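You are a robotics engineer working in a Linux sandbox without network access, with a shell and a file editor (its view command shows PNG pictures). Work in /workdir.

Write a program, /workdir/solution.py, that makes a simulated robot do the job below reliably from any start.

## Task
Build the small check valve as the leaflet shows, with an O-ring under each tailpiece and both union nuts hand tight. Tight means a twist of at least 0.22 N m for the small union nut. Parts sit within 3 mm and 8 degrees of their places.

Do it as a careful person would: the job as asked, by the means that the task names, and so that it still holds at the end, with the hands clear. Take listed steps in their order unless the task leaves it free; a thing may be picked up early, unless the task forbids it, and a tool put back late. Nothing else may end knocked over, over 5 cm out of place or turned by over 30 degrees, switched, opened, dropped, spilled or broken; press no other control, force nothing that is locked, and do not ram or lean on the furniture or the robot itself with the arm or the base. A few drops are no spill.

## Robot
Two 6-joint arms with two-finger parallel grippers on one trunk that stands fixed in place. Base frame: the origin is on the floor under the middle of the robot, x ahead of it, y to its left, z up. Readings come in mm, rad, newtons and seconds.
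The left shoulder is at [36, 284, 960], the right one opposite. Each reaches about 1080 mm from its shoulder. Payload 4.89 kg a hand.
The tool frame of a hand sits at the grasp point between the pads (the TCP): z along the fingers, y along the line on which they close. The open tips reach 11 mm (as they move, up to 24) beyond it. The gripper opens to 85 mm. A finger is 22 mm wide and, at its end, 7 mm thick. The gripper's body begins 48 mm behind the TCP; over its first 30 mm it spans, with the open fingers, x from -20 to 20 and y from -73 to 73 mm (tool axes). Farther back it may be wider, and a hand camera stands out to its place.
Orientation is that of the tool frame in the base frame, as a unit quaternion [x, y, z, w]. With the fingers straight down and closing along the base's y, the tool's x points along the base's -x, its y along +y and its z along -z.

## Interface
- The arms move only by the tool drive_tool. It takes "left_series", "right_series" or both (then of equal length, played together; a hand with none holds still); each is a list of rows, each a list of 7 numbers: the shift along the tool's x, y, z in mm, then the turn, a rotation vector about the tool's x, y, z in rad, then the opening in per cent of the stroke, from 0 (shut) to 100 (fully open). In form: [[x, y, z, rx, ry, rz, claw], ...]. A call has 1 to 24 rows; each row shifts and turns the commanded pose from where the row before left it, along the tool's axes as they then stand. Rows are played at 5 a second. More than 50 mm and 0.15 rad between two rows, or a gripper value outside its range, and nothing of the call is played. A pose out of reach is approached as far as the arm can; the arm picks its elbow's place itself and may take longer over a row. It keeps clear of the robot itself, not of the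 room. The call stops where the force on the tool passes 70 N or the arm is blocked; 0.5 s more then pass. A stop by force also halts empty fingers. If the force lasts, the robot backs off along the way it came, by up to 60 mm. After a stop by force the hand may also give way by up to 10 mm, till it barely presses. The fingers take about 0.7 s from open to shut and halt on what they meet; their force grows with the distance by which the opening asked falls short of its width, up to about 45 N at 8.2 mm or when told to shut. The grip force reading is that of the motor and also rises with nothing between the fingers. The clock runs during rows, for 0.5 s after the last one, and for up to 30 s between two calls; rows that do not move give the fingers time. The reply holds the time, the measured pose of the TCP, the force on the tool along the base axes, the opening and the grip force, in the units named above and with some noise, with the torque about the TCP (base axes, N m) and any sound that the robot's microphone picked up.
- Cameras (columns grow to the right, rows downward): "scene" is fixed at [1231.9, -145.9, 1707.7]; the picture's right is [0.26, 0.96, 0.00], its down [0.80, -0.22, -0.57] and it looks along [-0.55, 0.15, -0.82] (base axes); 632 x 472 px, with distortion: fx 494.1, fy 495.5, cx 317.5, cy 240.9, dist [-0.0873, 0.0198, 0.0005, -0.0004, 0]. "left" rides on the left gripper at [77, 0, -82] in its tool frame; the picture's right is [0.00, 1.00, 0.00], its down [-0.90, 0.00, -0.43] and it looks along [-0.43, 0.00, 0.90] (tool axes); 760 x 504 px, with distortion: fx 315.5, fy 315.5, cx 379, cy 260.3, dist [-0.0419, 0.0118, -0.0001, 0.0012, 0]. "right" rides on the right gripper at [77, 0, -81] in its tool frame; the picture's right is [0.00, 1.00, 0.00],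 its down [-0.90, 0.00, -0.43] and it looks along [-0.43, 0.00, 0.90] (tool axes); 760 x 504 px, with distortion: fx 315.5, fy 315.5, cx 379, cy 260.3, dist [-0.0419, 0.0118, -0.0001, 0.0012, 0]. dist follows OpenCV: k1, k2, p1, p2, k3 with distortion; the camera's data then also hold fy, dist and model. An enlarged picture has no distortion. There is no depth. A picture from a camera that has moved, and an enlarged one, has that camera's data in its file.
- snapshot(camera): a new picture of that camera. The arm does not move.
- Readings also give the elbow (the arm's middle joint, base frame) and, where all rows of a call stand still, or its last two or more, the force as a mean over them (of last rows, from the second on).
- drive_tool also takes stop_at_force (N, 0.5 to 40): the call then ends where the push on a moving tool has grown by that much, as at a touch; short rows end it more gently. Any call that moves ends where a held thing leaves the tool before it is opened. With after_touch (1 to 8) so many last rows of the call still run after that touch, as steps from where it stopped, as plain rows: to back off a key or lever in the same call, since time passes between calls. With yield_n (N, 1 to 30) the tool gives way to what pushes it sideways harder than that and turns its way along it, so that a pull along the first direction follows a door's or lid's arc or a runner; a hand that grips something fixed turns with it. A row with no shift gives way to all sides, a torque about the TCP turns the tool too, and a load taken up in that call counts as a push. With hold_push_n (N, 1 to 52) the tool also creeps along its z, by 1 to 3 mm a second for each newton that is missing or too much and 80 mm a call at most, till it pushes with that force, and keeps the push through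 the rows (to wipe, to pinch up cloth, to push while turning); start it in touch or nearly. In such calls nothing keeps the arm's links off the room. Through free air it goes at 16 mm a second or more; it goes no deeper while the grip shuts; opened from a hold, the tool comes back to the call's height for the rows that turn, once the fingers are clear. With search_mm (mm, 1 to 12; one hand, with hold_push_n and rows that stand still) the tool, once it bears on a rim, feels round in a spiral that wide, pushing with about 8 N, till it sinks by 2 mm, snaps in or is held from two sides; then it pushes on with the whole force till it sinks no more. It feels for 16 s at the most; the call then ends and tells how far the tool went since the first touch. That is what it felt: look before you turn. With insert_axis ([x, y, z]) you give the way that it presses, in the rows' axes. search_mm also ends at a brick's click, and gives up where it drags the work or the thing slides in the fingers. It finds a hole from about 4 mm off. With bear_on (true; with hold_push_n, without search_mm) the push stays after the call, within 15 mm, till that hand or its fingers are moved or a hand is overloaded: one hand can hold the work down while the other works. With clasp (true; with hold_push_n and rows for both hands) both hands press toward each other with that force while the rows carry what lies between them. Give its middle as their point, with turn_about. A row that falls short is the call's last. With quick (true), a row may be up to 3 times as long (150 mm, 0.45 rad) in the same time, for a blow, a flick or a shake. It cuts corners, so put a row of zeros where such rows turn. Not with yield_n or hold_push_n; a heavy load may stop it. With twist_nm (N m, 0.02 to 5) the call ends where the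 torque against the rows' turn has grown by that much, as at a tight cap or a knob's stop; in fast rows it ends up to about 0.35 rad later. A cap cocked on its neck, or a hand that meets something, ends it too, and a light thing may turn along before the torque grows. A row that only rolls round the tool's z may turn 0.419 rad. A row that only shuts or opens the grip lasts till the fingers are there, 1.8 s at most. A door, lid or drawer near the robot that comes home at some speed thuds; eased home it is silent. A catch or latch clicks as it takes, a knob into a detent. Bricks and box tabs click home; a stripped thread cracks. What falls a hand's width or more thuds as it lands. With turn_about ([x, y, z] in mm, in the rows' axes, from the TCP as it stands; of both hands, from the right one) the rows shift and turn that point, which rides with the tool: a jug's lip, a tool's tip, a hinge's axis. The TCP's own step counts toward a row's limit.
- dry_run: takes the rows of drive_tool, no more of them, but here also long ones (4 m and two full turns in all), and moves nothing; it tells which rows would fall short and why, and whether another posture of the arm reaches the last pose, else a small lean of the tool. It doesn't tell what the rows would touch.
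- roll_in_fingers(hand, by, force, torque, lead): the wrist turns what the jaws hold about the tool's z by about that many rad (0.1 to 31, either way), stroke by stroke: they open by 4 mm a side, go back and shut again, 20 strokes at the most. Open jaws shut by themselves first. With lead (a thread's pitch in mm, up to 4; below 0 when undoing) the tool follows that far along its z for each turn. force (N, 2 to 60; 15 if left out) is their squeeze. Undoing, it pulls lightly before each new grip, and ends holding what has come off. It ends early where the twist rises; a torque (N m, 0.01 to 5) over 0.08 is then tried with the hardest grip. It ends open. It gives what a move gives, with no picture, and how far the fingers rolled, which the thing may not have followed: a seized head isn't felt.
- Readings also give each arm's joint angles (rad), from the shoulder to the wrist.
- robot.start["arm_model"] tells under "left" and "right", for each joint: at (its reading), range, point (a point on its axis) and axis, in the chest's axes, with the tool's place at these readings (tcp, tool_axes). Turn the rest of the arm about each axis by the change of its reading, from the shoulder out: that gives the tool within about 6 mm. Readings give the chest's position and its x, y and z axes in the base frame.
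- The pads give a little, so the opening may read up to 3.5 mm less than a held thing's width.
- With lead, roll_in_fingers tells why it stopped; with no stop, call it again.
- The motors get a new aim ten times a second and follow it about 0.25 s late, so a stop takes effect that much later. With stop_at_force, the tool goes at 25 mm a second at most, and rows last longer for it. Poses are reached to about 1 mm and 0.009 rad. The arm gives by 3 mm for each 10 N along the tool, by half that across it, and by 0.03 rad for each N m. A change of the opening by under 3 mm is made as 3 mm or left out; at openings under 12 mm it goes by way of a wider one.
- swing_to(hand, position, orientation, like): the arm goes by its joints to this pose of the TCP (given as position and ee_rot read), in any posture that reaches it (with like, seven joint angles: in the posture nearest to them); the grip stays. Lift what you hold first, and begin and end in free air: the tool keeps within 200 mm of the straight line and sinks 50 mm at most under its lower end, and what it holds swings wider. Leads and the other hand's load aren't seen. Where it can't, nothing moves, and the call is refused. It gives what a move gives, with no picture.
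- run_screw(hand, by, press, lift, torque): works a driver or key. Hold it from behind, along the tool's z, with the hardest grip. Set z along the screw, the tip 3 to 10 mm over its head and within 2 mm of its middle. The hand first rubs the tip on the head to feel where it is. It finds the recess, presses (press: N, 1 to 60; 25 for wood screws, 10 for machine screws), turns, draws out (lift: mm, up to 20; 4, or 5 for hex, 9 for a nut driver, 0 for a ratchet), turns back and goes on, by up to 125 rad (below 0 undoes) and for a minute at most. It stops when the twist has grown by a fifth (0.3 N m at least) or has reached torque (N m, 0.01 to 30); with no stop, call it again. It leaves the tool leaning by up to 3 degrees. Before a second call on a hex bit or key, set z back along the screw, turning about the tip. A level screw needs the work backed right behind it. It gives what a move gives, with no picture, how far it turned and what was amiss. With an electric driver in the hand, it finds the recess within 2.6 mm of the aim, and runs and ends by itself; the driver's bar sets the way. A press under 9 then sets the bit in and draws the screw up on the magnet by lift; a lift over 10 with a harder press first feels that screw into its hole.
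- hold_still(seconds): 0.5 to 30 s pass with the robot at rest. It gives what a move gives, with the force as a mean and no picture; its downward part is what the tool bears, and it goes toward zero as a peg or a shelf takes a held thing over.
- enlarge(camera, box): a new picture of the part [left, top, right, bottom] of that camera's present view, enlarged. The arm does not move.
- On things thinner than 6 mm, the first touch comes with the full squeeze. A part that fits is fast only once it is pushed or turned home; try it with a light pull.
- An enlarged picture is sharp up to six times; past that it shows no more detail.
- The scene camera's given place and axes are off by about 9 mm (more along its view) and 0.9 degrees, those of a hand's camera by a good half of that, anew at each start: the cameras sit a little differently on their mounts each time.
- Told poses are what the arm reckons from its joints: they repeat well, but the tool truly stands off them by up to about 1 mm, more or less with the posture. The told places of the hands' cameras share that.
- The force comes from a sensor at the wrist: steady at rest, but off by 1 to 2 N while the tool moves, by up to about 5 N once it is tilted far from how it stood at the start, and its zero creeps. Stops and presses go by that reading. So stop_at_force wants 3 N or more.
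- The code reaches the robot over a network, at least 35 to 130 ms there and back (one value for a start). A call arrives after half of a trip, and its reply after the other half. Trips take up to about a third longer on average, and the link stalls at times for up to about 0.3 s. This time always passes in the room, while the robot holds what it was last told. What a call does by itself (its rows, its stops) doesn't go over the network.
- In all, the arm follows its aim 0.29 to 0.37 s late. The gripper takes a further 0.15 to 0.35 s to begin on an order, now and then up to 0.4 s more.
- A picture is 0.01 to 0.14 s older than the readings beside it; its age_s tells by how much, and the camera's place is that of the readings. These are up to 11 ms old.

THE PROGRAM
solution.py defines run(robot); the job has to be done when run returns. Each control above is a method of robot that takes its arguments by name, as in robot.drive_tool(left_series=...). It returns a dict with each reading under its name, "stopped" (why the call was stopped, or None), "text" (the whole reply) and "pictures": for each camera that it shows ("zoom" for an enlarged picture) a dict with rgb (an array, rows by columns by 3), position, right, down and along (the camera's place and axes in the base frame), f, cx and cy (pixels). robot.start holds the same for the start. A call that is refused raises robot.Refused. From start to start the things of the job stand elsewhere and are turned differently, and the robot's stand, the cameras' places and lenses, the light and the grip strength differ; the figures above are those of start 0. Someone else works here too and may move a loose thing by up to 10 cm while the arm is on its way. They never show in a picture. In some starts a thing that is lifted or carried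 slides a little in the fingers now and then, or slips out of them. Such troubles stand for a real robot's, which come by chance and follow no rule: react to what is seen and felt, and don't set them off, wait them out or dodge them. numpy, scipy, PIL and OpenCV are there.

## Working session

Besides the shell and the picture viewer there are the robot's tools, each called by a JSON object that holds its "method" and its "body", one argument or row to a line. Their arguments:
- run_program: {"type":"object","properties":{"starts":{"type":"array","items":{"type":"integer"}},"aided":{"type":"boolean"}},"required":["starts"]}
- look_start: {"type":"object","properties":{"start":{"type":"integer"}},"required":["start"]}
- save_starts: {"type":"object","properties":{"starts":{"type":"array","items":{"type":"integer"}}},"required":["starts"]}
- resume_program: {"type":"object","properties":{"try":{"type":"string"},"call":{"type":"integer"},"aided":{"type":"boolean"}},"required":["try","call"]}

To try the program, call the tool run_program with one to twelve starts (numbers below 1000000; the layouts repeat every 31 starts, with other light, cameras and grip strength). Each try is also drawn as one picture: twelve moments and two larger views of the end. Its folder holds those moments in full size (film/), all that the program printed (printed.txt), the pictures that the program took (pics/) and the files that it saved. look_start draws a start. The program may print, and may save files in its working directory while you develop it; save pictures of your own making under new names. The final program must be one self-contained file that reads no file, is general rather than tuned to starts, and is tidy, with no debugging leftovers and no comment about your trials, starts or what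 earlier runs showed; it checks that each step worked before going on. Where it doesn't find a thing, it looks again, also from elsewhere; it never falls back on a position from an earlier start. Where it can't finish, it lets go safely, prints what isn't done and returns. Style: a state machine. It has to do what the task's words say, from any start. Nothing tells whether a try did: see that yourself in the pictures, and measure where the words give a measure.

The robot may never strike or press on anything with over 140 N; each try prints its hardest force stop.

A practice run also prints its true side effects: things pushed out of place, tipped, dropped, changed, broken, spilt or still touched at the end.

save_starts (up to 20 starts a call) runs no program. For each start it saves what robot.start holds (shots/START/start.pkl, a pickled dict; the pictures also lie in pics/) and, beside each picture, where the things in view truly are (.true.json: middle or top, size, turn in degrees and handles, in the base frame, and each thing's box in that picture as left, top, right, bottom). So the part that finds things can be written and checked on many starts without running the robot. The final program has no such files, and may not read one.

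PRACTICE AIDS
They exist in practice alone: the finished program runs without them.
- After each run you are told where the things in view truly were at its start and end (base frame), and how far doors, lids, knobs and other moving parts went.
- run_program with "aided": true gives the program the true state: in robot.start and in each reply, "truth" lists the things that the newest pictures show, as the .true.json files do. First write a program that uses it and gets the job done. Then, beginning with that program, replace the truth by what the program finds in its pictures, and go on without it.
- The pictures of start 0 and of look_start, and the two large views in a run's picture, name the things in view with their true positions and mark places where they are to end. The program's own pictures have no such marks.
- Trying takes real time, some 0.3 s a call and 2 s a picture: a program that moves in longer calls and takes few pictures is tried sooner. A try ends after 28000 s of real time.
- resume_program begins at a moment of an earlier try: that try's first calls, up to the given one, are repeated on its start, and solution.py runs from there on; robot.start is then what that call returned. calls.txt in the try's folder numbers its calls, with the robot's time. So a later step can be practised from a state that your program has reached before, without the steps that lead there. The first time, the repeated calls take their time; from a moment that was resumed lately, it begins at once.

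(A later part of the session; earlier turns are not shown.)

```bash
cd /workdir; cat dev/p8_job.py
```

```text
# ---------------------------------------------------------------- the job

class State(Enum):
    CALIBRATE = auto()
    SURVEY = auto()
    STAND = auto()
    FETCH = auto()
    INSERT = auto()
    CHECK = auto()
    CENTRE = auto()
    PRESS = auto()
    SCREW = auto()
    TIGHTEN = auto()
    TURN_OVER = auto()
    RECOVER = auto()
    FINISH = auto()
    DONE = auto()


STATION, INWARD = vec(620, 40, 980), heading(40 * DEG)      # where the holder takes the valve, and from which side
LYING = leaning(np.pi / 2, 24)


def resting_axes(thing):
    """The ways in which a part usually rests, and those in which it may after a fall."""
    kind = thing.kind
    if thing.fitted:
        return [UP] + LYING, leaning(78 * DEG, 16)
    if kind.ends:
        return [UP] + LYING[:12], [-UP] + LYING[12:] + leaning(20 * DEG, 8) + leaning(78 * DEG, 16)
    if kind is BALL:
        return [UP], []
    return ([UP], leaning(15 * DEG, 8)) if kind.flat else ([UP] + leaning(22 * DEG, 8), [-UP] + LYING)


def over_nut(nut, arm):
    """The pose, next to the arm's present one, in which the fingers take the nut along its axis."""
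    return Pose(nut.at((NUT.hold - NUT.depth + fingertip(NUT.width)) * UP), axes_from(-nut.z, arm.pose.R[:, 0]))


def overlap(one, other):
    """Whether either thing's middle lies inside the other."""
    def inside(thing, point):
        local, heights = thing.pose.local(point), thing.hull[:, 2]
        return norm(local[:2]) < thing.shape.radius + 6 and heights.min() - 12 < local[2] < heights.max() + 12
    return inside(one, other.middle) or inside(other, one.middle)


class Job:
    """Builds the valve. Each state has a method of its name, which does that step and gives the next state."""
    PATIENCE, STEP_LIMIT = 4, 28

    def __init__(self, robot):
        readings = dict(robot.start)
        self.arms = [Arm(robot, side, readings, readings["arm_model"][side]) for side in ("left", "right")]
        self.worker, self.holder = self.arms    # the left hand turns the nuts, the right one holds against it
        self.bench = None
        self.calibrated = False
        self.valve = Valve(INLET_UP)
        self.todo = list(LEAFLET)
        self.offered = False        # the next part has been over the mouth, and so may be in its place
        self.surveyed = False       # nothing has been moved since the last survey
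        self.cramped = True         # the valve has to go to the roomiest place
        self.doubts = []
        self.setbacks = self.steps = self.nudges = 0

    def step(self, state):
        self.steps += 1
        try:
            if self.steps > self.STEP_LIMIT and state is not State.FINISH:
                return State.FINISH
            return getattr(self, state.name.lower())()
        except (Setback, self.worker.robot.Refused) as trouble:
            print(f"{state.name.lower()}: {trouble}")
            if isinstance(trouble, Missing):
                self.doubts.append(trouble)
            self.setbacks += 1
            return State.DONE if state is State.FINISH else State.RECOVER if self.setbacks <= self.PATIENCE else State.FINISH

    def advance(self, state):
        """Counts the next part as fitted, and goes on to that state."""
        self.todo.pop(0)
        self.offered, self.setbacks, self.steps, self.nudges = False, 0, 0, 0
        return state

    # ---- finding things

    def calibrate(self):
        merit, board = find_board([arm.look() for arm in self.arms])
        self.bench = bench = Bench(board, self.arms)
        if merit < 0.15:
            raise Setback("the board is not in sight")
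        for arm, weight in ((self.holder, 1), (self.worker, 0.5)):
            bench.make_way_for(arm)
            bench.board = bench.board.shifted(weight * calibrate(bench, arm))
        self.calibrated = True
        return State.SURVEY

    def survey(self):
        bench, groups = self.bench, []
        turn, shift = ((0, 0), (0.35, -40), (-0.35, 40))[self.setbacks % 3]
        for arm in sorted(self.arms, key=lambda each: each.parked):
            bench.make_way_for(arm)
            arm.grip(STROKE)
            groups.append([])
            for x in (-170, 30, 230):
                azimuths = round_about(bearing(bench.board.R[:, 0]) - arm.outward * (np.pi / 2 + turn))
                bench.viewpoint(arm, bench.board.at((x, 50 + shift, 0)), azimuths, 18 * DEG, 340)
                groups[-1].append(arm.look())
        survey = Survey(bench, groups)
        bench.things, bench.clutter = [], survey.clutter()
        for thing in reversed(self.identify(survey)):
            bench.add(thing)
        if self.valve not in bench.things:
            raise Setback("the valve's body is not in sight")
        self.surveyed = True
        return State.STAND

    def identify(self, survey):
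        """Shares out the survey's sightings among the valve and the parts still to be fitted, the clearest first."""
        things, sightings, found = [self.valve] + [Thing(kind) for kind in self.todo], [], {}
        for stage in range(2):
            for kind, thing in {thing.kind: thing for thing in things if found.get(thing, 0) < 0.8}.items():
                for merit, pose in survey.candidates(thing, resting_axes(thing)[stage]):
                    doubts = sum(norm(each.place - pose.at(kind.shape.middle)) < kind.shape.size / 3
                                 for each in self.doubts if each.kind is kind)
                    sightings.append((merit / thing.figure.merit * 0.7 ** doubts * 0.92 ** stage, kind, pose))
            found = {}
            for merit, kind, pose in sorted(sightings, key=first, reverse=True):
                thing = next((each for each in things if each.kind is kind and each not in found), None)
                if thing and merit > 0.45:
                    thing.pose = pose
                    if not any(overlap(thing, other) for other in found):
                        found[thing] = merit
        return list(found)

    def arm_for(self, thing):
        """The arm that takes the thing best."""
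        def cost(arm):
            relay = thing is not self.valve and not arm.reaches(self.valve.mouth.p)
            return plan_grasp(self.bench, arm, thing)[0] + 25 * relay + 4 * arm.parked + arm.distance(thing.middle) / 100

        arm = min(self.arms, key=cost)
        self.bench.make_way_for(arm)
        return arm

    def arm_at_valve(self):
        """The arm that is out already, if it reaches the valve, else the worker."""
        arm = next((each for each in self.arms if not each.parked and each.reaches(self.valve.mouth.p)), self.worker)
        self.bench.make_way_for(arm)
        return arm

    def examine(self, thing):
        """Measures the thing with the arm that takes it best, and gives that arm."""
        for _ in range(2):
            arm = self.arm_at_valve() if thing.fitted and self.stands_well() else self.arm_for(thing)
            arm.grip(thing.kind.wide)
            inspect(self.bench, arm, thing)
            if thing is self.valve and self.stands_well() or plan_grasp(self.bench, arm, thing)[2]:
                break
        return arm

    def look_at_top(self, arm, slant):
        valve = self.valve
        above = 12 * bool(valve.cap())
        load = max(0, arm.held.points[:, 2].max() - 24) if arm.held else 0
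        return two_views(self.bench, arm, valve, valve.mouth.at(above * UP), 30 + above / 2, slant, 180 + above + load,
                         11 * DEG * bool(arm.held))

    def find_top(self, arm, slant=18 * DEG):
        """Measures where the standing valve is, by its mouth or by what caps it. Gives the pictures."""
        valve, cap, views = self.valve, self.valve.cap(), self.look_at_top(arm, slant)
        if cap:
            share, pose = measure(cap.shape, views, valve.pose * cap.pose, 8)
            if share < 0.75 * cap.kind.share:
                raise Missing(valve)
            valve.pose = valve.pose.shifted((pose.p - valve.pose.p) * (1, 1, 0))
            cap.pose = valve.pose.inverse() * pose
        else:
            merit, mouth = find_circles(views, valve.kind.ends[1], valve.mouth, 7)
            if merit < 0.5:
                raise Missing(valve)
            valve.pose = valve.pose.shifted(mouth.p - valve.mouth.p)
        return views

    # ---- the steps

    def stand(self):
        """Sees to it that the valve stands flat on the board, out of the way and with the right end up."""
        bench, valve = self.bench, self.valve
        if not (self.offered and valve.fitted and self.stands_well()):
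            arm = self.examine(valve)
            if not self.stands_well():
                pick(bench, arm, valve)
                put_down(bench, arm)
                self.cramped = False
                return State.STAND
        valve.pose = on_axis(valve.middle - valve.shape.middle, UP)
        valve.pose = valve.pose.shifted(UP * (0.5 - bench.headroom(valve.points)))
        return State.CHECK if self.offered else State.FETCH if self.todo else State.FINISH

    def stands_well(self):
        valve = self.valve
        upright = valve.tilt < 12 * DEG and self.bench.level(valve.middle, 14)
        return upright and not self.cramped and self.worker.reaches(valve.middle)

    def fetch(self):
        """Picks up the next part; if it cannot go onto the valve as it is held, stands it on a better place first."""
        bench, kind = self.bench, self.todo[0]
        thing = next((each for each in bench.things if each.kind is kind), None)
        if not thing:
            raise Setback(f"no {kind.name} is in sight")
        arm = self.examine(thing)
        if not plan_grasp(bench, arm, thing)[2] and norm((thing.middle - self.valve.middle)[:2]) < 80:
            self.cramped = True
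            return State.STAND
        lean = pick(bench, arm, thing)
        self.surveyed = False
        if (lean <= DIRECT_LEAN or kind.wall) and arm.reaches(self.valve.mouth.p):
            return State.INSERT
        put_down(bench, arm)
        return State.FETCH

    def insert(self):
        """Lowers the held part into or onto the mouth, feeling for contact, and lets go if it went deep enough."""
        bench, valve, kind = self.bench, self.valve, self.todo[0]
        arm = next(each for each in self.arms if each.held)
        lowest, highest = kind.entry
        for _ in range(2):
            self.find_top(arm)
            mouth = valve.mouth.p
            top = mouth + UP * (valve.points[:, 2].max() - mouth[2])
            obstacles = bench.obstacles(arm, [valve])
            yaw = max(round_about(arm.yaw),
                      key=lambda yaw: min(15, bench.access(arm, arm.placing(mouth + lowest * UP, yaw), kind.wide, 80, obstacles)))
            self.offered = True
            bench.travel(arm, arm.placing(top + 20 * UP, yaw))
            check_hold(arm)
            arm.move(arm.placing(top + 4 * UP, yaw), speed=40, exact=True)
            arm.heard = ""
            arm.feel(arm.placing(mouth + lowest * UP, yaw), 3 if kind.flat else 6, 3 if kind.flat else 4)
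            if ((arm.pose * arm.held.pose).p - mouth)[2] < highest:
                self.expect_in_place()
                if kind.wall:
                    shed_ring(arm)
                let_go(arm)
                return State.CHECK
            arm.move(arm.placing(top + 25 * UP, yaw), speed=40)
            check_hold(arm)
        raise Setback(f"the {kind.name} does not go onto the valve")

    def check(self):
        """Looks whether the part that was let go, or has slipped out, lies in its place."""
        valve, kind, arm = self.valve, self.todo[0], self.arm_at_valve()
        self.expect_in_place()
        views = self.look_at_top(arm, 22 * DEG) if kind in CAPS else self.find_top(arm, 9 * DEG)
        seat = valve.mouth.shifted(kind.seat * UP)
        pose, in_place = find_at_seat(kind, views, seat)
        if in_place or (self.nudges and pose and norm((pose.p - seat.p)[:2]) < 1.8 and (pose.p - seat.p)[2] < 3):
            valve.fitted[-1].pose = valve.pose.inverse() * (on_axis(pose.p, UP) if kind in CAPS else seat)
            return State.PRESS if kind.press else State.SCREW if kind is NUT else self.advance(State.FETCH)
        if pose and kind is O_RING and norm((pose.p - seat.p)[:2]) < 3.3 and self.nudges < 3:
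            valve.fitted[-1].pose = valve.pose.inverse() * pose
            return State.CENTRE
        if pose and (kind not in INSIDE or pose.at(kind.hold * UP)[2] > valve.mouth.p[2] + kind.depth):
            self.bench.add(Thing(kind, pose))
        elif not self.surveyed:
            raise Setback(f"the {kind.name} is not in its place")
        valve.fitted.pop()
        return State.FETCH

    def expect_in_place(self):
        if len(self.valve.fitted) + len(self.todo) == len(LEAFLET):
            self.valve.fitted.append(Thing(self.todo[0], self.valve.seat(self.todo[0].seat)))

    def centre(self):
        """Nudges an O-ring that lies beside its groove into it, with a finger that rises to help it over the lip."""
        valve, arm, opening = self.valve, self.arm_at_valve(), 60
        mouth = valve.mouth.p
        offset = ((valve.pose * valve.fitted[-1].pose).p - mouth) * (1, 1, 0)
        yaw = min(bearing(offset) + vec(-90, 90) * DEG, key=lambda each: abs(wrapped(each - arm.facing(mouth))))
        tips = mouth + unit(offset) * (O_RING.shape.radius + 0.6 - opening / 2) - 0.3 * UP
        end = tool_down(tips + fingertip(opening) * UP, yaw)
        start = end.shifted((norm(offset) + 3) * (unit(offset) - 0.4 * UP))
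        self.nudges += 1
        arm.grip(opening)
        self.bench.travel(arm, start.shifted(30 * UP))
        arm.move(start, speed=30, exact=True)
        arm.move(end, speed=4)
        arm.move(start, start.shifted(30 * UP), speed=30)
        return State.CHECK

    def press(self):
        """Presses a push fit home with the fingertips, no harder than it takes to make it snap."""
        valve, kind = self.valve, self.todo[0]
        arm = self.arm_at_valve()
        opening, forces = kind.press
        tips = valve.mouth.p + fingertip(opening) * UP
        arm.grip(opening)
        self.bench.travel(arm, tool_down(tips + 35 * UP, arm.facing(tips)))
        arm.move(tool_down(tips + 24 * UP, arm.facing(tips)), speed=60, exact=True)
        arm.feel(arm.aim.shifted(-28 * UP), 10, 4)
        for force in forces:
            arm.push(force, 8)
            if "snap" in arm.heard:
                break
        arm.ease(force)
        arm.move(arm.pose.shifted(8 * UP))
        arm.feel(arm.pose.shifted(-20 * UP), 6, 4)
        height = (arm.pose.p - tips)[2]
        arm.move(arm.pose.shifted(35 * UP))
        if height > 1.8:
            raise Setback(f"the {kind.name} stands {height:.1f} mm proud")
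        return self.advance(State.FETCH)

    def face_nut(self, thing, pose):
        """Sets the open fingers squarely round the nut, alone or on the valve, and winds the wrist back. Gives its pose."""
        arm, place = self.worker, thing.cap().pose if thing is self.valve else Pose(0 * UP, np.eye(3))
        guess = pose * place
        arm.grip(NUT.wide)
        arm.move(over_nut(guess, arm), speed=60)
        arm.roll(arm.wrist_room(-1))
        seen = sight(arm, thing.figure, pose)
        if not seen or angle_between(seen.z, UP) > 20 * DEG:
            raise Setback("the nut is not between the fingers")
        nut = seen * place
        if angle_between(nut.z, UP) < 2 * DEG:
            nut = on_axis(nut.at(NUT.shape.middle) - NUT.shape.middle, UP)
        arm.move(over_nut(nut, arm), speed=30, exact=True)
        return nut

    def screw(self):
        """Runs the nut most of the way down while a push keeps the valve from turning."""
        arm, valve = self.worker, self.valve
        self.bench.make_way_for(arm)
        arm.grip(NUT.wide)
        nut = valve.pose * valve.cap().pose
        valve.fitted[-2].pose = valve.seat(TAILPIECE.seat)
        self.bench.travel(arm, tool_down(nut.p + 75 * UP, arm.facing(nut.p)))
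        for _ in range(8):
            nut = self.face_nut(valve.cap(), nut)
            height = (nut.p - valve.mouth.p)[2]
            valve.pose = valve.pose.shifted((nut.p - valve.pose.p) * (1, 1, 0))
            valve.cap().pose = valve.seat(height)
            if height < NUT_HOME + THREAD_LEAD + 0.5:
                return State.TIGHTEN
            arm.grip(0)
            arm.push(20, 3)
            angle = arm.wrist_room(1)
            arm.roll(angle, hold_push_n=20)
            arm.ease(20)
            nut = nut.shifted(-UP * THREAD_LEAD * angle / (2 * np.pi))
        raise Setback("the nut does not run down its thread")

    def tighten(self):
        """Lifts the valve by its nut into the other hand, which holds the barrel while the nut is turned tight."""
        bench, valve, worker, holder = self.bench, self.valve, self.worker, self.holder
        cap = valve.cap()
        take_hold(bench, worker, valve, 0)
        worker.move(worker.pose.shifted(40 * UP), speed=50)
        foot, yaw = STATION - valve.shape.middle, worker.facing(STATION)
        bench.travel(worker, worker.placing(foot, yaw))
        side = Pose(STATION - 6 * INWARD, axes_from(INWARD, -UP))
        holder.grip(75)
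        bench.travel(holder, side.shifted(-70 * side.z))
        check_hold(worker)
        worker.move(worker.placing(foot, yaw), speed=30, exact=True)
        holder.move(side, speed=50, exact=True)
        hand_over(worker, holder)
        for _ in range(4):
            nut = self.face_nut(valve, holder.pose * valve.pose)
            valve.pose = holder.pose.inverse() * nut * cap.pose.inverse()
            twist = self.turn_nut()
            check_hold(holder)
            cap.pose = valve.seat(NUT_HOME)
            if twist:
                print(f"nut tight at {twist:.2f} N m")
                valve.change_ends()
                return self.advance(State.TURN_OVER)
        raise Setback("the nut does not come tight")

    def turn_nut(self):
        """One stroke: briskly while the nut runs free, then in small steps. Gives the twist, if it came tight."""
        arm = self.worker
        zero = arm.moment[2]
        arm.grip(0)
        if abs(arm.width - NUT.width) > 3:
            raise Setback("the nut is not in the fingers")
        twists = []
        while arm.wrist_room(1, 2.95) > 0.05:
            if arm.wrist_room(1) > 0.5 and (not twists or len(twists) > 6 and max(twists[-3:]) < TIGHT / 2):
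                arm.roll(arm.wrist_room(1) - 0.3, 0.12, THREAD_LEAD, twist_nm=TIGHT / 2)
                twists = []
            arm.roll(0.04, lead=THREAD_LEAD, pause=2)
            twists.append(arm.moment[2] - zero)
            if len(twists) > 1 and min(twists[-2:]) > TIGHT and np.mean(twists[-2:]) > 1.5 * TIGHT:
                return max(twists)
            if twists[-1] > 2.3 * TIGHT:
                return twists[-1]
        return None

    def turn_over(self):
        """The holder rolls the valve over; the other hand takes its upper end and stands it down again."""
        bench, valve, worker, holder = self.bench, self.valve, self.worker, self.holder
        worker.grip(70)
        worker.move(worker.pose.shifted(110 * UP))
        holder.roll(holder.wrist_room(-1, 2.97), 0.2)
        body, cap = holder.pose * valve.pose, valve.cap()
        tips = cap.pose.p[2] + NUT.hold - NUT.depth if cap else 70
        grasp = Pose((tips + fingertip(50)) * UP, body.R.T @ axes_from(-body.z, holder.pose.z))
        bench.travel(worker, (body * grasp).shifted(65 * body.z))
        check_hold(holder)
        if cap:
            seen = sight(worker, valve.figure, body)
            if not seen:
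                raise Setback("the valve's upper end is not in sight")
            body = Pose(seen.p, turn_onto(body.z, seen.z) @ body.R)
        else:
            mouth = body.shifted(valve.shape.height * body.z)
            merit, seen = find_circles([worker.look(mouth.p, 34)], valve.kind.ends[1], mouth, 9)
            body = body.shifted((seen.p - mouth.p) * (merit > 0.6))
        worker.move((body * grasp).shifted(60 * body.z), speed=50)
        if worker.feel(body * grasp, 25, 10):
            raise Setback("the fingers met something on their way to the valve")
        valve.pose = holder.pose.inverse() * body
        hand_over(holder, worker)
        holder.grip(80)
        holder.move(holder.pose.shifted(-90 * holder.pose.z))
        bench.park(holder)
        check_hold(worker)
        put_down(bench, worker)
        self.surveyed = False
        return State.STAND

    def recover(self):
        for arm in sorted(self.arms, key=lambda each: bool(each.held)):
            free_hand(self.bench, arm)
        return State.SURVEY if self.calibrated else State.CALIBRATE

    def finish(self):
        if self.todo:
            print("not done:", ", ".join(kind.name for kind in self.todo))
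        self.recover()
        return State.DONE


def run(robot):
    job, state = Job(robot), State.CALIBRATE
    while state is not State.DONE:
        state = job.step(state)
```

```bash
cd /workdir; cat dev/p7_hands.py
```

```text
# ---------------------------------------------------------------- looking closely, picking up and putting down

DIRECT_LEAN = 16 * DEG
PINCH_FOOTPRINT = np.mgrid[-12:13:24, -15:16:30, 24:25].reshape(3, -1).T


def calibrate(bench, arm):
    """Finds how the camera really sits on the hand, from several views of the O-rings. Gives the board's shift."""
    stands, side, seen = bench.board.at(RING_STANDS + STAND_HEIGHT * UP), 1.4 * arm.outward, []

    def shift():
        return np.median([(tool * arm.mount).at(sighting) - stands[index] for tool, sighting, index in seen] or [0 * UP], 0)

    for azimuth, slant, distance in ((0, 25, 330), (-side, 25, 235), (0, 49, 260), (0, -8, 250), (side, 25, 235), (0, 26, 168)):
        guesses, radius = stands + shift(), 14 if seen else 26
        poses = (arm.aiming(guesses.mean(0), each, slant * DEG, distance) for each in round_about(azimuth, count=4))
        if any(bench.visit(arm, pose, bench.obstacles(arm)) for pose in poses):
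            view = arm.look(guesses.mean(0), 58 + radius)
            for index, guess in enumerate(guesses):
                share, ring = locate(O_RING.shape, view, on_axis(guess, UP), radius, range(-28, 29, 7), firmness=(0.003, 1e3))
                if share > 0.6:
                    seen.append((view.tool, view.camera.local(ring.p), index))

    def mount(x):
        return CAMERA_MOUNT * Pose(x[:3], rot(x[3:6] / 200))

    def misses(x):
        rings, rows = stands + x[6:].reshape(2, 3), [0.01 * x]
        for tool, sighting, index in seen:
            miss = (tool * mount(x)).local(rings[index]) - sighting
            rows.append(miss - 0.6 * unit(sighting) * (miss @ unit(sighting)))
        return np.concatenate(rows)

    best = least_squares(misses, np.zeros(12), loss="soft_l1", f_scale=0.3)
    if len(seen) < 6 or best.fun[12:].std() > 0.4:
        raise Setback(f"the {arm.side} camera does not see the O-rings well enough")
    arm.mount = mount(best.x)
    return shift()


def two_views(bench, arm, thing, point, radius, slant, distance, bias=0.0):
    """Enlarged pictures of the surroundings of a point on the thing, from two sides."""
    def look_from(azimuths):
        try:
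            azimuth = bench.viewpoint(arm, point, azimuths, slant, distance, bias, thing)
        except NoView:
            azimuth = bench.viewpoint(arm, point, azimuths, slant, distance, bias)
        return azimuth, arm.look(point, radius)

    facing = arm.facing(point)
    way = np.sign(wrapped(arm.yaw - facing)) or 1
    taken, view = look_from(round_about(facing + way))
    others = [azimuth for azimuth in round_about(taken - 2 * way) if abs(wrapped(azimuth - taken)) > 0.6]
    return [view, look_from(others)[1]]


def inspect(bench, arm, thing):
    """Measures a loose part from near by, and makes sure of its kind and of which end is which."""
    shape = thing.figure.shape
    views = two_views(bench, arm, thing, thing.middle, shape.size / 2 + 12, 27 * DEG, 230)
    guesses = [thing.pose]
    if 0.1 < thing.tilt < 1:
        guesses.append(thing.pose.turned(turn_onto(thing.pose.z, UP), thing.middle))
    found = [measure(shape, views, guess, 10) for guess in guesses]
    if thing.kind in (CARRIER, *CAPS) or (thing.figure is not thing.kind and thing.tilt > 1):
        share, pose = measure(shape, views, max(found, key=first)[1] * shape.flip, 3)
        found.append((share + 0.08 * round(pose.z[2]), pose))
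    share, pose = max(found, key=first)
    if share < thing.figure.share:
        raise Missing(thing)
    thing.pose = pose
    if thing.fitted and thing.tilt > 1:
        turn_to_ball(thing, views)
    bench.add(thing)
    if thing.kind.ends and not thing.fitted:
        tell_ends(bench, arm, thing)


def turn_to_ball(valve, views):
    """Turns the pose of a lying valve round if its ball, which stays on the inlet's side, shows on the other."""
    if len({part.kind for part in valve.fitted}) > 1 and norm(valve.figure.shape.middle - valve.shape.middle) < 3:
        inward = np.arange(3, 18)[:, None] * valve.pose.z * (1 if valve.kind is INLET_UP else -1)
        here, there = (sum(redness(view.colours(view.project(valve.middle + side))).sum() for view in views)
                       for side in (inward, -inward))
        if there > here:
            valve.pose = valve.pose * valve.shape.flip


def tell_ends(bench, arm, thing):
    """Looks into the end that shows best, and turns the pose round if that end has the other one's bore."""
    toward = 2 * UP - heading(arm.facing(thing.middle))
    ends = thing.pose * Pose(0 * UP, thing.shape.flip.R), thing.pose.shifted(thing.shape.height * thing.pose.z)
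    index, lying = int(ends[1].z @ toward > 0), abs(thing.pose.z[2]) < 0.5

    def face(end):
        azimuths = round_about(bearing(-end.z), count=4) if lying else round_about(arm.yaw)
        bench.viewpoint(arm, end.p, azimuths, (40 if lying else 20) * DEG, 210, target=thing)
        return end

    try:
        end = face(ends[index])
    except NoView:
        if not lying:
            raise
        index = 1 - index
        end = face(ends[index])
    view = arm.look(end.p, 28)
    merits = [find_circles([view], circles[:1], end, 3)[0] for circles in thing.kind.ends]
    if max(merits) < 0.5:
        raise Missing(thing)
    if np.argmax(merits) != index:
        thing.pose = thing.pose * thing.shape.flip


def shows_colour(kind, views, pose):
    """The share of the part's upper face that has its colour, if it lay at this pose."""
    radius, height = kind.face
    points = pose.at(np.array([radius * heading(turn) + height * UP for turn in np.arange(48) * np.pi / 24]))
    colours = np.concatenate([view.colours(view.project(points))[view.shows(points)] for view in views])
    right = has_colour(colours, kind.shape.colour)
    if kind.shape.colour in ("grey", "black"):
        right &= (purpleness(colours) < 35) & ~has_colour(colours, "orange")
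    return right.sum() / max(len(right), 12)


def find_at_seat(kind, views, seat):
    """Looks for the part at and about its seat. Gives its pose, or None, and whether that is in place.

    What goes inside may still hang high or aslant: the carrier only comes flush once all under it is home.
    """
    if kind is O_RING and shows_colour(kind, views, seat) > 0.8:
        return seat, True
    shape, best = kind.shape, (0, None)
    heights, rise, tilt = ((0, 8, 16), 19, 28 * DEG) if kind in INSIDE else ((0, -5, -10), 3, 8 * DEG)
    guesses = [seat.shifted(height * UP) for height in heights]
    guesses += [seat.shifted(2 * UP).turned(turn_onto(UP, axis), seat.p) for axis in leaning(18 * DEG, 8)]
    for share, pose in (measure(shape, views, guess, 6) for guess in guesses):
        if share > 0.75 * kind.share and shows_colour(kind, views, pose) > 0.6:
            miss = pose.at(shape.middle) - seat.at(shape.middle)
            if kind is not O_RING and norm(miss[:2]) < 3 and miss[2] < rise and angle_between(pose.z, UP) < tilt:
                return pose, True
            best = max(best, (share, pose), key=first)
    return best[1], False


def stand_off(tool, thing, width):
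    """How far back from its hold the hand is well clear of the part."""
    return fingertip(width) - tool.local(thing.points)[:, 2].min() + 22


def upright_frame(bench, thing):
    """The part's frame, turned about its axis to line up with the board or, if the part leans, with the slope."""
    return Pose(thing.pose.p, axes_from(thing.pose.z, bench.board.R[:, 0] if abs(thing.pose.z[2]) > 0.998 else UP))


def plan_pinch(bench, arm, ring):
    """The best hold on a ring's wall. Where the wall stands free, a leaning hand reaches farther past it."""
    kind, frame, tip = ring.kind, upright_frame(bench, ring), fingertip(ring.kind.wide)
    obstacles, under = dots(bench.points([ring])), np.r_[bench.points([ring]), bench.ledges()]
    facing, options = heading(arm.facing(ring.middle)), []
    for step, lean in itertools.product(range(24), vec(0, 10, -10) * DEG):
        R = frame.R @ rot(UP * step * 15 * DEG) @ rot(X * np.pi * (frame.z[2] > 0))
        tool = Pose(ring.middle + kind.wall * R[:, 1], R @ rot(X * lean))
        tool = tool.shifted(-tip * tool.z)
        x, y, z = tool.local(under).T
        swept = (abs(x) < 12.5) & (abs(y) < kind.wide / 2 + 7)
        depth = min(kind.depth, (z[swept] - tip).min(initial=9), bench.hand_headroom(tool, kind.wide))
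        tilt = angle_between(tool.z, -UP) / DEG
        if depth > -0.5 and tilt < 60:
            cost = 12 * (kind.depth - depth) + 0.2 * (abs(lean) / DEG + tilt) + 2 * tool.R[:, 0] @ facing + 30 * (step % 2)
            straddles = np.ptp(bench.floor(tool.at(PINCH_FOOTPRINT))) > 0 and bench.hand_headroom(tool, kind.wide) < 4
            options.append((cost + 15 * (straddles + bench.tried(tool)), abs(lean), tool.shifted(depth * tool.z)))
    for cost, lean, tool in sorted(options, key=first):
        if bench.access(arm, tool.shifted(-6 * tool.z), kind.wide, 25, obstacles) > 2:
            return cost, lean, tool
    return np.inf, None, None


def plan_grasp(bench, arm, thing):
    """The best hold that this arm can take: along the part's axis if it can, with room. Gives (cost, lean, pose)."""
    if thing.kind.wall:
        return plan_pinch(bench, arm, thing)
    kind, frame, own, foot = thing.kind, upright_frame(bench, thing), dots(thing.points), thing.hull[:, 2].min()
    obstacles, facing, options = dots(bench.points([thing])), heading(arm.facing(thing.middle)), []
    for lean, drawback, grasp in grasps(kind):
        tool = frame * grasp
        tilt = angle_between(tool.z, -UP) / DEG
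        askew = 40 * abs(tool.R[2, 1])
        lowest = min(grasp.at(hand_corners(kind.width))[:, 2].min(), grasp.at(-242 * UP)[2] - 75)
        awkward = 50 * (lowest < foot + 1 and not kind.flat) + 2 * max(0, tilt - 40)
        if tilt < 75:
            options.append((lean / DEG + drawback + awkward + askew + 2 * tool.R[:, 0] @ facing, lean, tool))
    best = (np.inf, None, None)
    for cost, lean, tool in sorted(options, key=first):
        if cost >= best[0]:
            break
        if hand_gap(tool, kind.wide, own) < 1.5 or (bench.hand_headroom(tool, kind.width) < 1.2 and not kind.flat):
            continue
        back = stand_off(tool, thing, kind.wide)
        room = bench.access(arm, tool, kind.wide, back, obstacles)
        if room > 2:
            blind = hidden(thing.middle, tool.at(arm.mount.p - back * UP), obstacles[:, :3])
            best = min(best, (cost + 2.5 * max(0, 14 - room) + 6 * (blind + bench.tried(tool)), lean, tool), key=first)
    return best


def sight(arm, kind, guess):
    """The pose of a part between or just before the fingers, or None if it does not show there."""
    shape, slack = kind.shape, max(0, kind.shape.height / 2 - 30)
    near = guess.at(shape.middle + UP * np.clip((guess.local(arm.pose.p) - shape.middle)[2], -slack, slack))
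    view = arm.look(near, min(shape.size / 2 + 8, 48))
    usual, tilts = (0.9, np.kron(vec(0.2, -0.2, 0.4, -0.4)[:, None], (X, Y))) if kind.flat else (0.5, (0.2 * Y, -0.2 * Y))
    share, pose = locate(shape, view, guess, 7)
    slid = norm(pose.at(shape.middle) - guess.at(shape.middle)) > 1.5
    for tilt in (0 * Y, *tilts) if share < usual or slid else ():
        other_share, other = locate(shape, view, guess.turned(rot(arm.pose.R @ tilt), near), 11, (-8, 0, 8))
        if other_share > share + 0.05:
            share, pose = other_share, other
    return on_axis(pose.p, pose.z) if share > usual - 0.1 else None


def measure_hold(arm):
    """Measures how the part sits in the fingers, the valve only if it is held by a cap. Tells whether it is there."""
    thing = arm.held
    if isinstance(thing, Valve):
        seen = thing.cap() and thing.pose.z[2] < -0.7 and sight(arm, thing.figure, arm.pose * thing.pose)
        if seen:
            thing.pose = arm.pose.inverse() * seen
        return True
    squash = np.diag([1, min(1, arm.width / thing.kind.width) if thing.kind.shut else 1, 1])
    seen = sight(arm, thing.kind, arm.pose * thing.pose.turned(squash, thing.middle))
    if seen:
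        thing.pose = arm.pose.inverse() * seen
    return bool(seen)


def check_hold(arm):
    """Makes sure that the part is still in the fingers, and how it sits there."""
    kind = arm.held.kind
    gripped = kind.fills(arm.width)
    if not (gripped and measure_hold(arm)):
        if kind.shut or not gripped:
            arm.held = None
        raise Setback(f"the {kind.name} does not sit properly in the fingers")


def take_hold(bench, arm, thing, shut):
    """Shuts the fingers on the part at its known place."""
    arm.grip(shut)
    if not thing.kind.fills(arm.width):
        raise Setback(f"the fingers have not caught the {thing.kind.name}")
    bench.things = [each for each in bench.things if each is not thing]
    arm.held, thing.pose = thing, arm.pose.inverse() * thing.pose


def hand_over(giver, taker):
    """Shuts the taker's fingers on what the giver holds, so that the giver may let go."""
    thing = giver.held
    taker.grip(0)
    if not thing.kind.fills(taker.width):
        raise Setback(f"the {taker.side} hand has no hold of the {thing.kind.name}")
    giver.held, taker.held, thing.pose = None, thing, taker.pose.inverse() * giver.pose * thing.pose


def pick(bench, arm, thing):
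    """Picks up a part that has just been measured. Gives the lean of the hold."""
    kind, shape = thing.kind, thing.figure.shape
    _, lean, tool = plan_grasp(bench, arm, thing)
    if tool is None:
        raise Setback(f"the {arm.side} hand cannot get at the {kind.name}")
    bench.holds.append(tool)
    back = stand_off(tool, thing, kind.wide)
    bench.travel(arm, tool.shifted(-back * tool.z))
    arm.rest(1)
    view = arm.look(thing.middle, shape.size / 2 + 8)
    share, seen = locate(shape, view, thing.pose, 4, firmness=(1, 10))
    gone = share < 0.5 * kind.share or norm(seen.at(thing.shape.middle) - thing.middle) > 3 + shape.size / 25
    if gone and not hidden(thing.middle, view.camera.p, bench.points([thing])):
        raise Setback(f"the {kind.name} is no longer at {thing.middle.round()}")
    arm.move(tool.shifted((16 - back) * tool.z), speed=60, exact=True)
    on_ledge = kind.wall and not lean and fingertip(kind.wide) - tool.local(thing.middle)[2] < 1.8
    grounded = on_ledge or (kind.flat and bench.hand_headroom(tool, kind.wide) < 2)
    deeper = 3 if grounded else 1 if kind.wall else 0
    touched = arm.feel(tool.shifted(deeper * tool.z), 10 if deeper else 20, 3 if kind.flat else 7)
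    if touched and (tool.p - arm.pose.p) @ tool.z > 2.5:
        raise Setback(f"the fingers met something on their way to the {kind.name}")
    if grounded and kind.wall:
        arm.push(15, 4)
        arm.opening = kind.shut
        arm.push(15, 7)
        arm.ease(15)
    elif touched and not kind.wall:
        arm.move(arm.pose.shifted(-0.4 * tool.z))
    take_hold(bench, arm, thing, kind.shut)
    arm.move(arm.pose.shifted(35 * UP), speed=60)
    check_hold(arm)
    return lean


def resting_places(bench, thing):
    """Flat places on the board, the roomiest and handiest first; the valve prefers the mat."""
    places = bench.board.at(np.mgrid[-190:191:10, -70:71:10, 0:1].reshape(3, -1).T)
    places = places[bench.level(places, max(thing.shape.radius + 3, 24))]
    others = np.concatenate([bench.clutter] + [each.points for each in bench.things])
    on_mat = bench.floor(places) > bench.board.p[2]
    room = (cdist(places[:, :2], others[:, :2]) - 0.4 * (others[:, 2] - bench.board.p[2])).min(1, initial=80)
    left, right = (norm((places - arm.chain.base)[:, :2]) - Arm.REACH + 20 for arm in bench.arms)
    needed = left if isinstance(thing, Valve) else np.minimum(left, right)
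    merit = room - 0.4 * (np.maximum(left, 0) + np.maximum(right, 0)) - 200 * (needed > 12)
    merit += 25 * on_mat * isinstance(thing, Valve) - 0.02 * norm(places - bench.board.p)
    chosen = []
    for index in np.argsort(-merit):
        if all(norm(places[index] - place) > 18 for place in chosen):
            chosen.append(places[index])
    return chosen[:25]


def plan_rest(bench, arm):
    """The tool's pose that stands the held part on a free place, or else lays it there."""
    thing, obstacles = arm.held, bench.obstacles(arm)
    places = resting_places(bench, thing)
    for pitches, wanted in itertools.product(((0,), (np.pi / 2, -np.pi / 2)), (12, 4)):
        for place, pitch in itertools.product(places, pitches):
            for yaw in round_about(arm.facing(place) + np.pi * (pitch > 0)):
                tool = arm.placing(0 * UP, yaw, pitch)
                tool = tool.shifted(place - tool.at(thing.middle))
                tool = tool.shifted(UP * (0.2 - bench.headroom(tool.at(thing.points))))
                if tool.z[2] > -0.2 or bench.hand_headroom(tool, arm.width) < (-8 if thing.kind in (BALL, SEAL, O_RING) else 1):
                    continue
                back = stand_off(Pose(0 * UP, np.eye(3)), thing, thing.kind.wide)
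                if (sphere_gap(dots(tool.at(thing.points[::3])), obstacles) > wanted
                        and bench.access(arm, tool, thing.kind.wide, back, obstacles) > wanted):
                    return tool
    raise Setback(f"there is no place to put the {thing.kind.name} down")


def let_go(arm):
    """Opens the fingers and draws them back off the part. Gives the part."""
    thing, arm.held = arm.held, None
    thing.pose = arm.pose * thing.pose
    arm.grip(thing.kind.wide)
    arm.move(arm.pose.shifted(-stand_off(arm.pose, thing, arm.width) * arm.pose.z), speed=80)
    return thing


def shed_ring(arm):
    """Opens the fingers. The ring may cling to the inner one, so that comes back over its place till it has slid off."""
    ring, place = arm.held, arm.pose * arm.held.pose
    gripped = ring.kind.fills(arm.width)
    arm.move(arm.pose.shifted(UP * (1.2 if gripped else 4)))
    aside = (ring.kind.wide - (arm.width if gripped else ring.kind.width)) / 2 * Y
    arm.grip(ring.kind.wide)
    arm.move(arm.pose.shifted(arm.pose.R @ aside + 2 * UP), speed=8, exact=True)
    for _ in range(6):
        clinging, view = arm.pose * ring.pose.shifted(-aside), arm.look(place.p, 38)
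        share, seen = max((locate(ring.shape, view, guess, 6) for guess in (place, clinging)), key=first)
        wall = seen.local(clinging.p + RING_RADIUS * unit(np.cross(np.cross(clinging.z, arm.pose.R[:, 1]), clinging.z)))
        if share < 0.7 or np.hypot(norm(wall[:2]) - RING_RADIUS, wall[2]) > 2:
            return
        arm.rest(48)


def put_down(bench, arm):
    """Sets the held part down, allowing for how it has shifted or swung round in the fingers on the way."""
    tool, planned = plan_rest(bench, arm), arm.held.pose
    above = UP * max(20, arm.held.sag + 5 - bench.headroom(tool.p[None]))
    bench.travel(arm, tool.shifted(above + 5 * UP))
    measure_hold(arm)
    R = turn_onto(arm.held.pose.z, planned.z)
    tool = tool * Pose(planned.p - R @ arm.held.pose.p, R)
    arm.move(tool.shifted(above))
    arm.feel(tool.shifted(-8 * UP), 10, 4)
    bench.add(let_go(arm))


def free_hand(bench, arm):
    """Puts down whatever the hand holds, at worst right where it is; else opens the hand and backs away."""
    if arm.held and arm.held.kind.fills(arm.width):
        arm.follow([arm.pose.shifted(35 * UP)], 60)
        try:
            put_down(bench, arm)
        except Setback:
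            arm.feel(arm.pose.shifted(-400 * UP), 25, 5)
    if not arm.parked:
        arm.held = None
        arm.grip(arm.width + 14)
        arm.follow([arm.pose.shifted(-60 * arm.pose.z)], 80)
    for _ in range(3):
        try:
            return bench.park(arm)
        except Setback:
            arm.follow([arm.pose.shifted(70 * UP)], 80)
```

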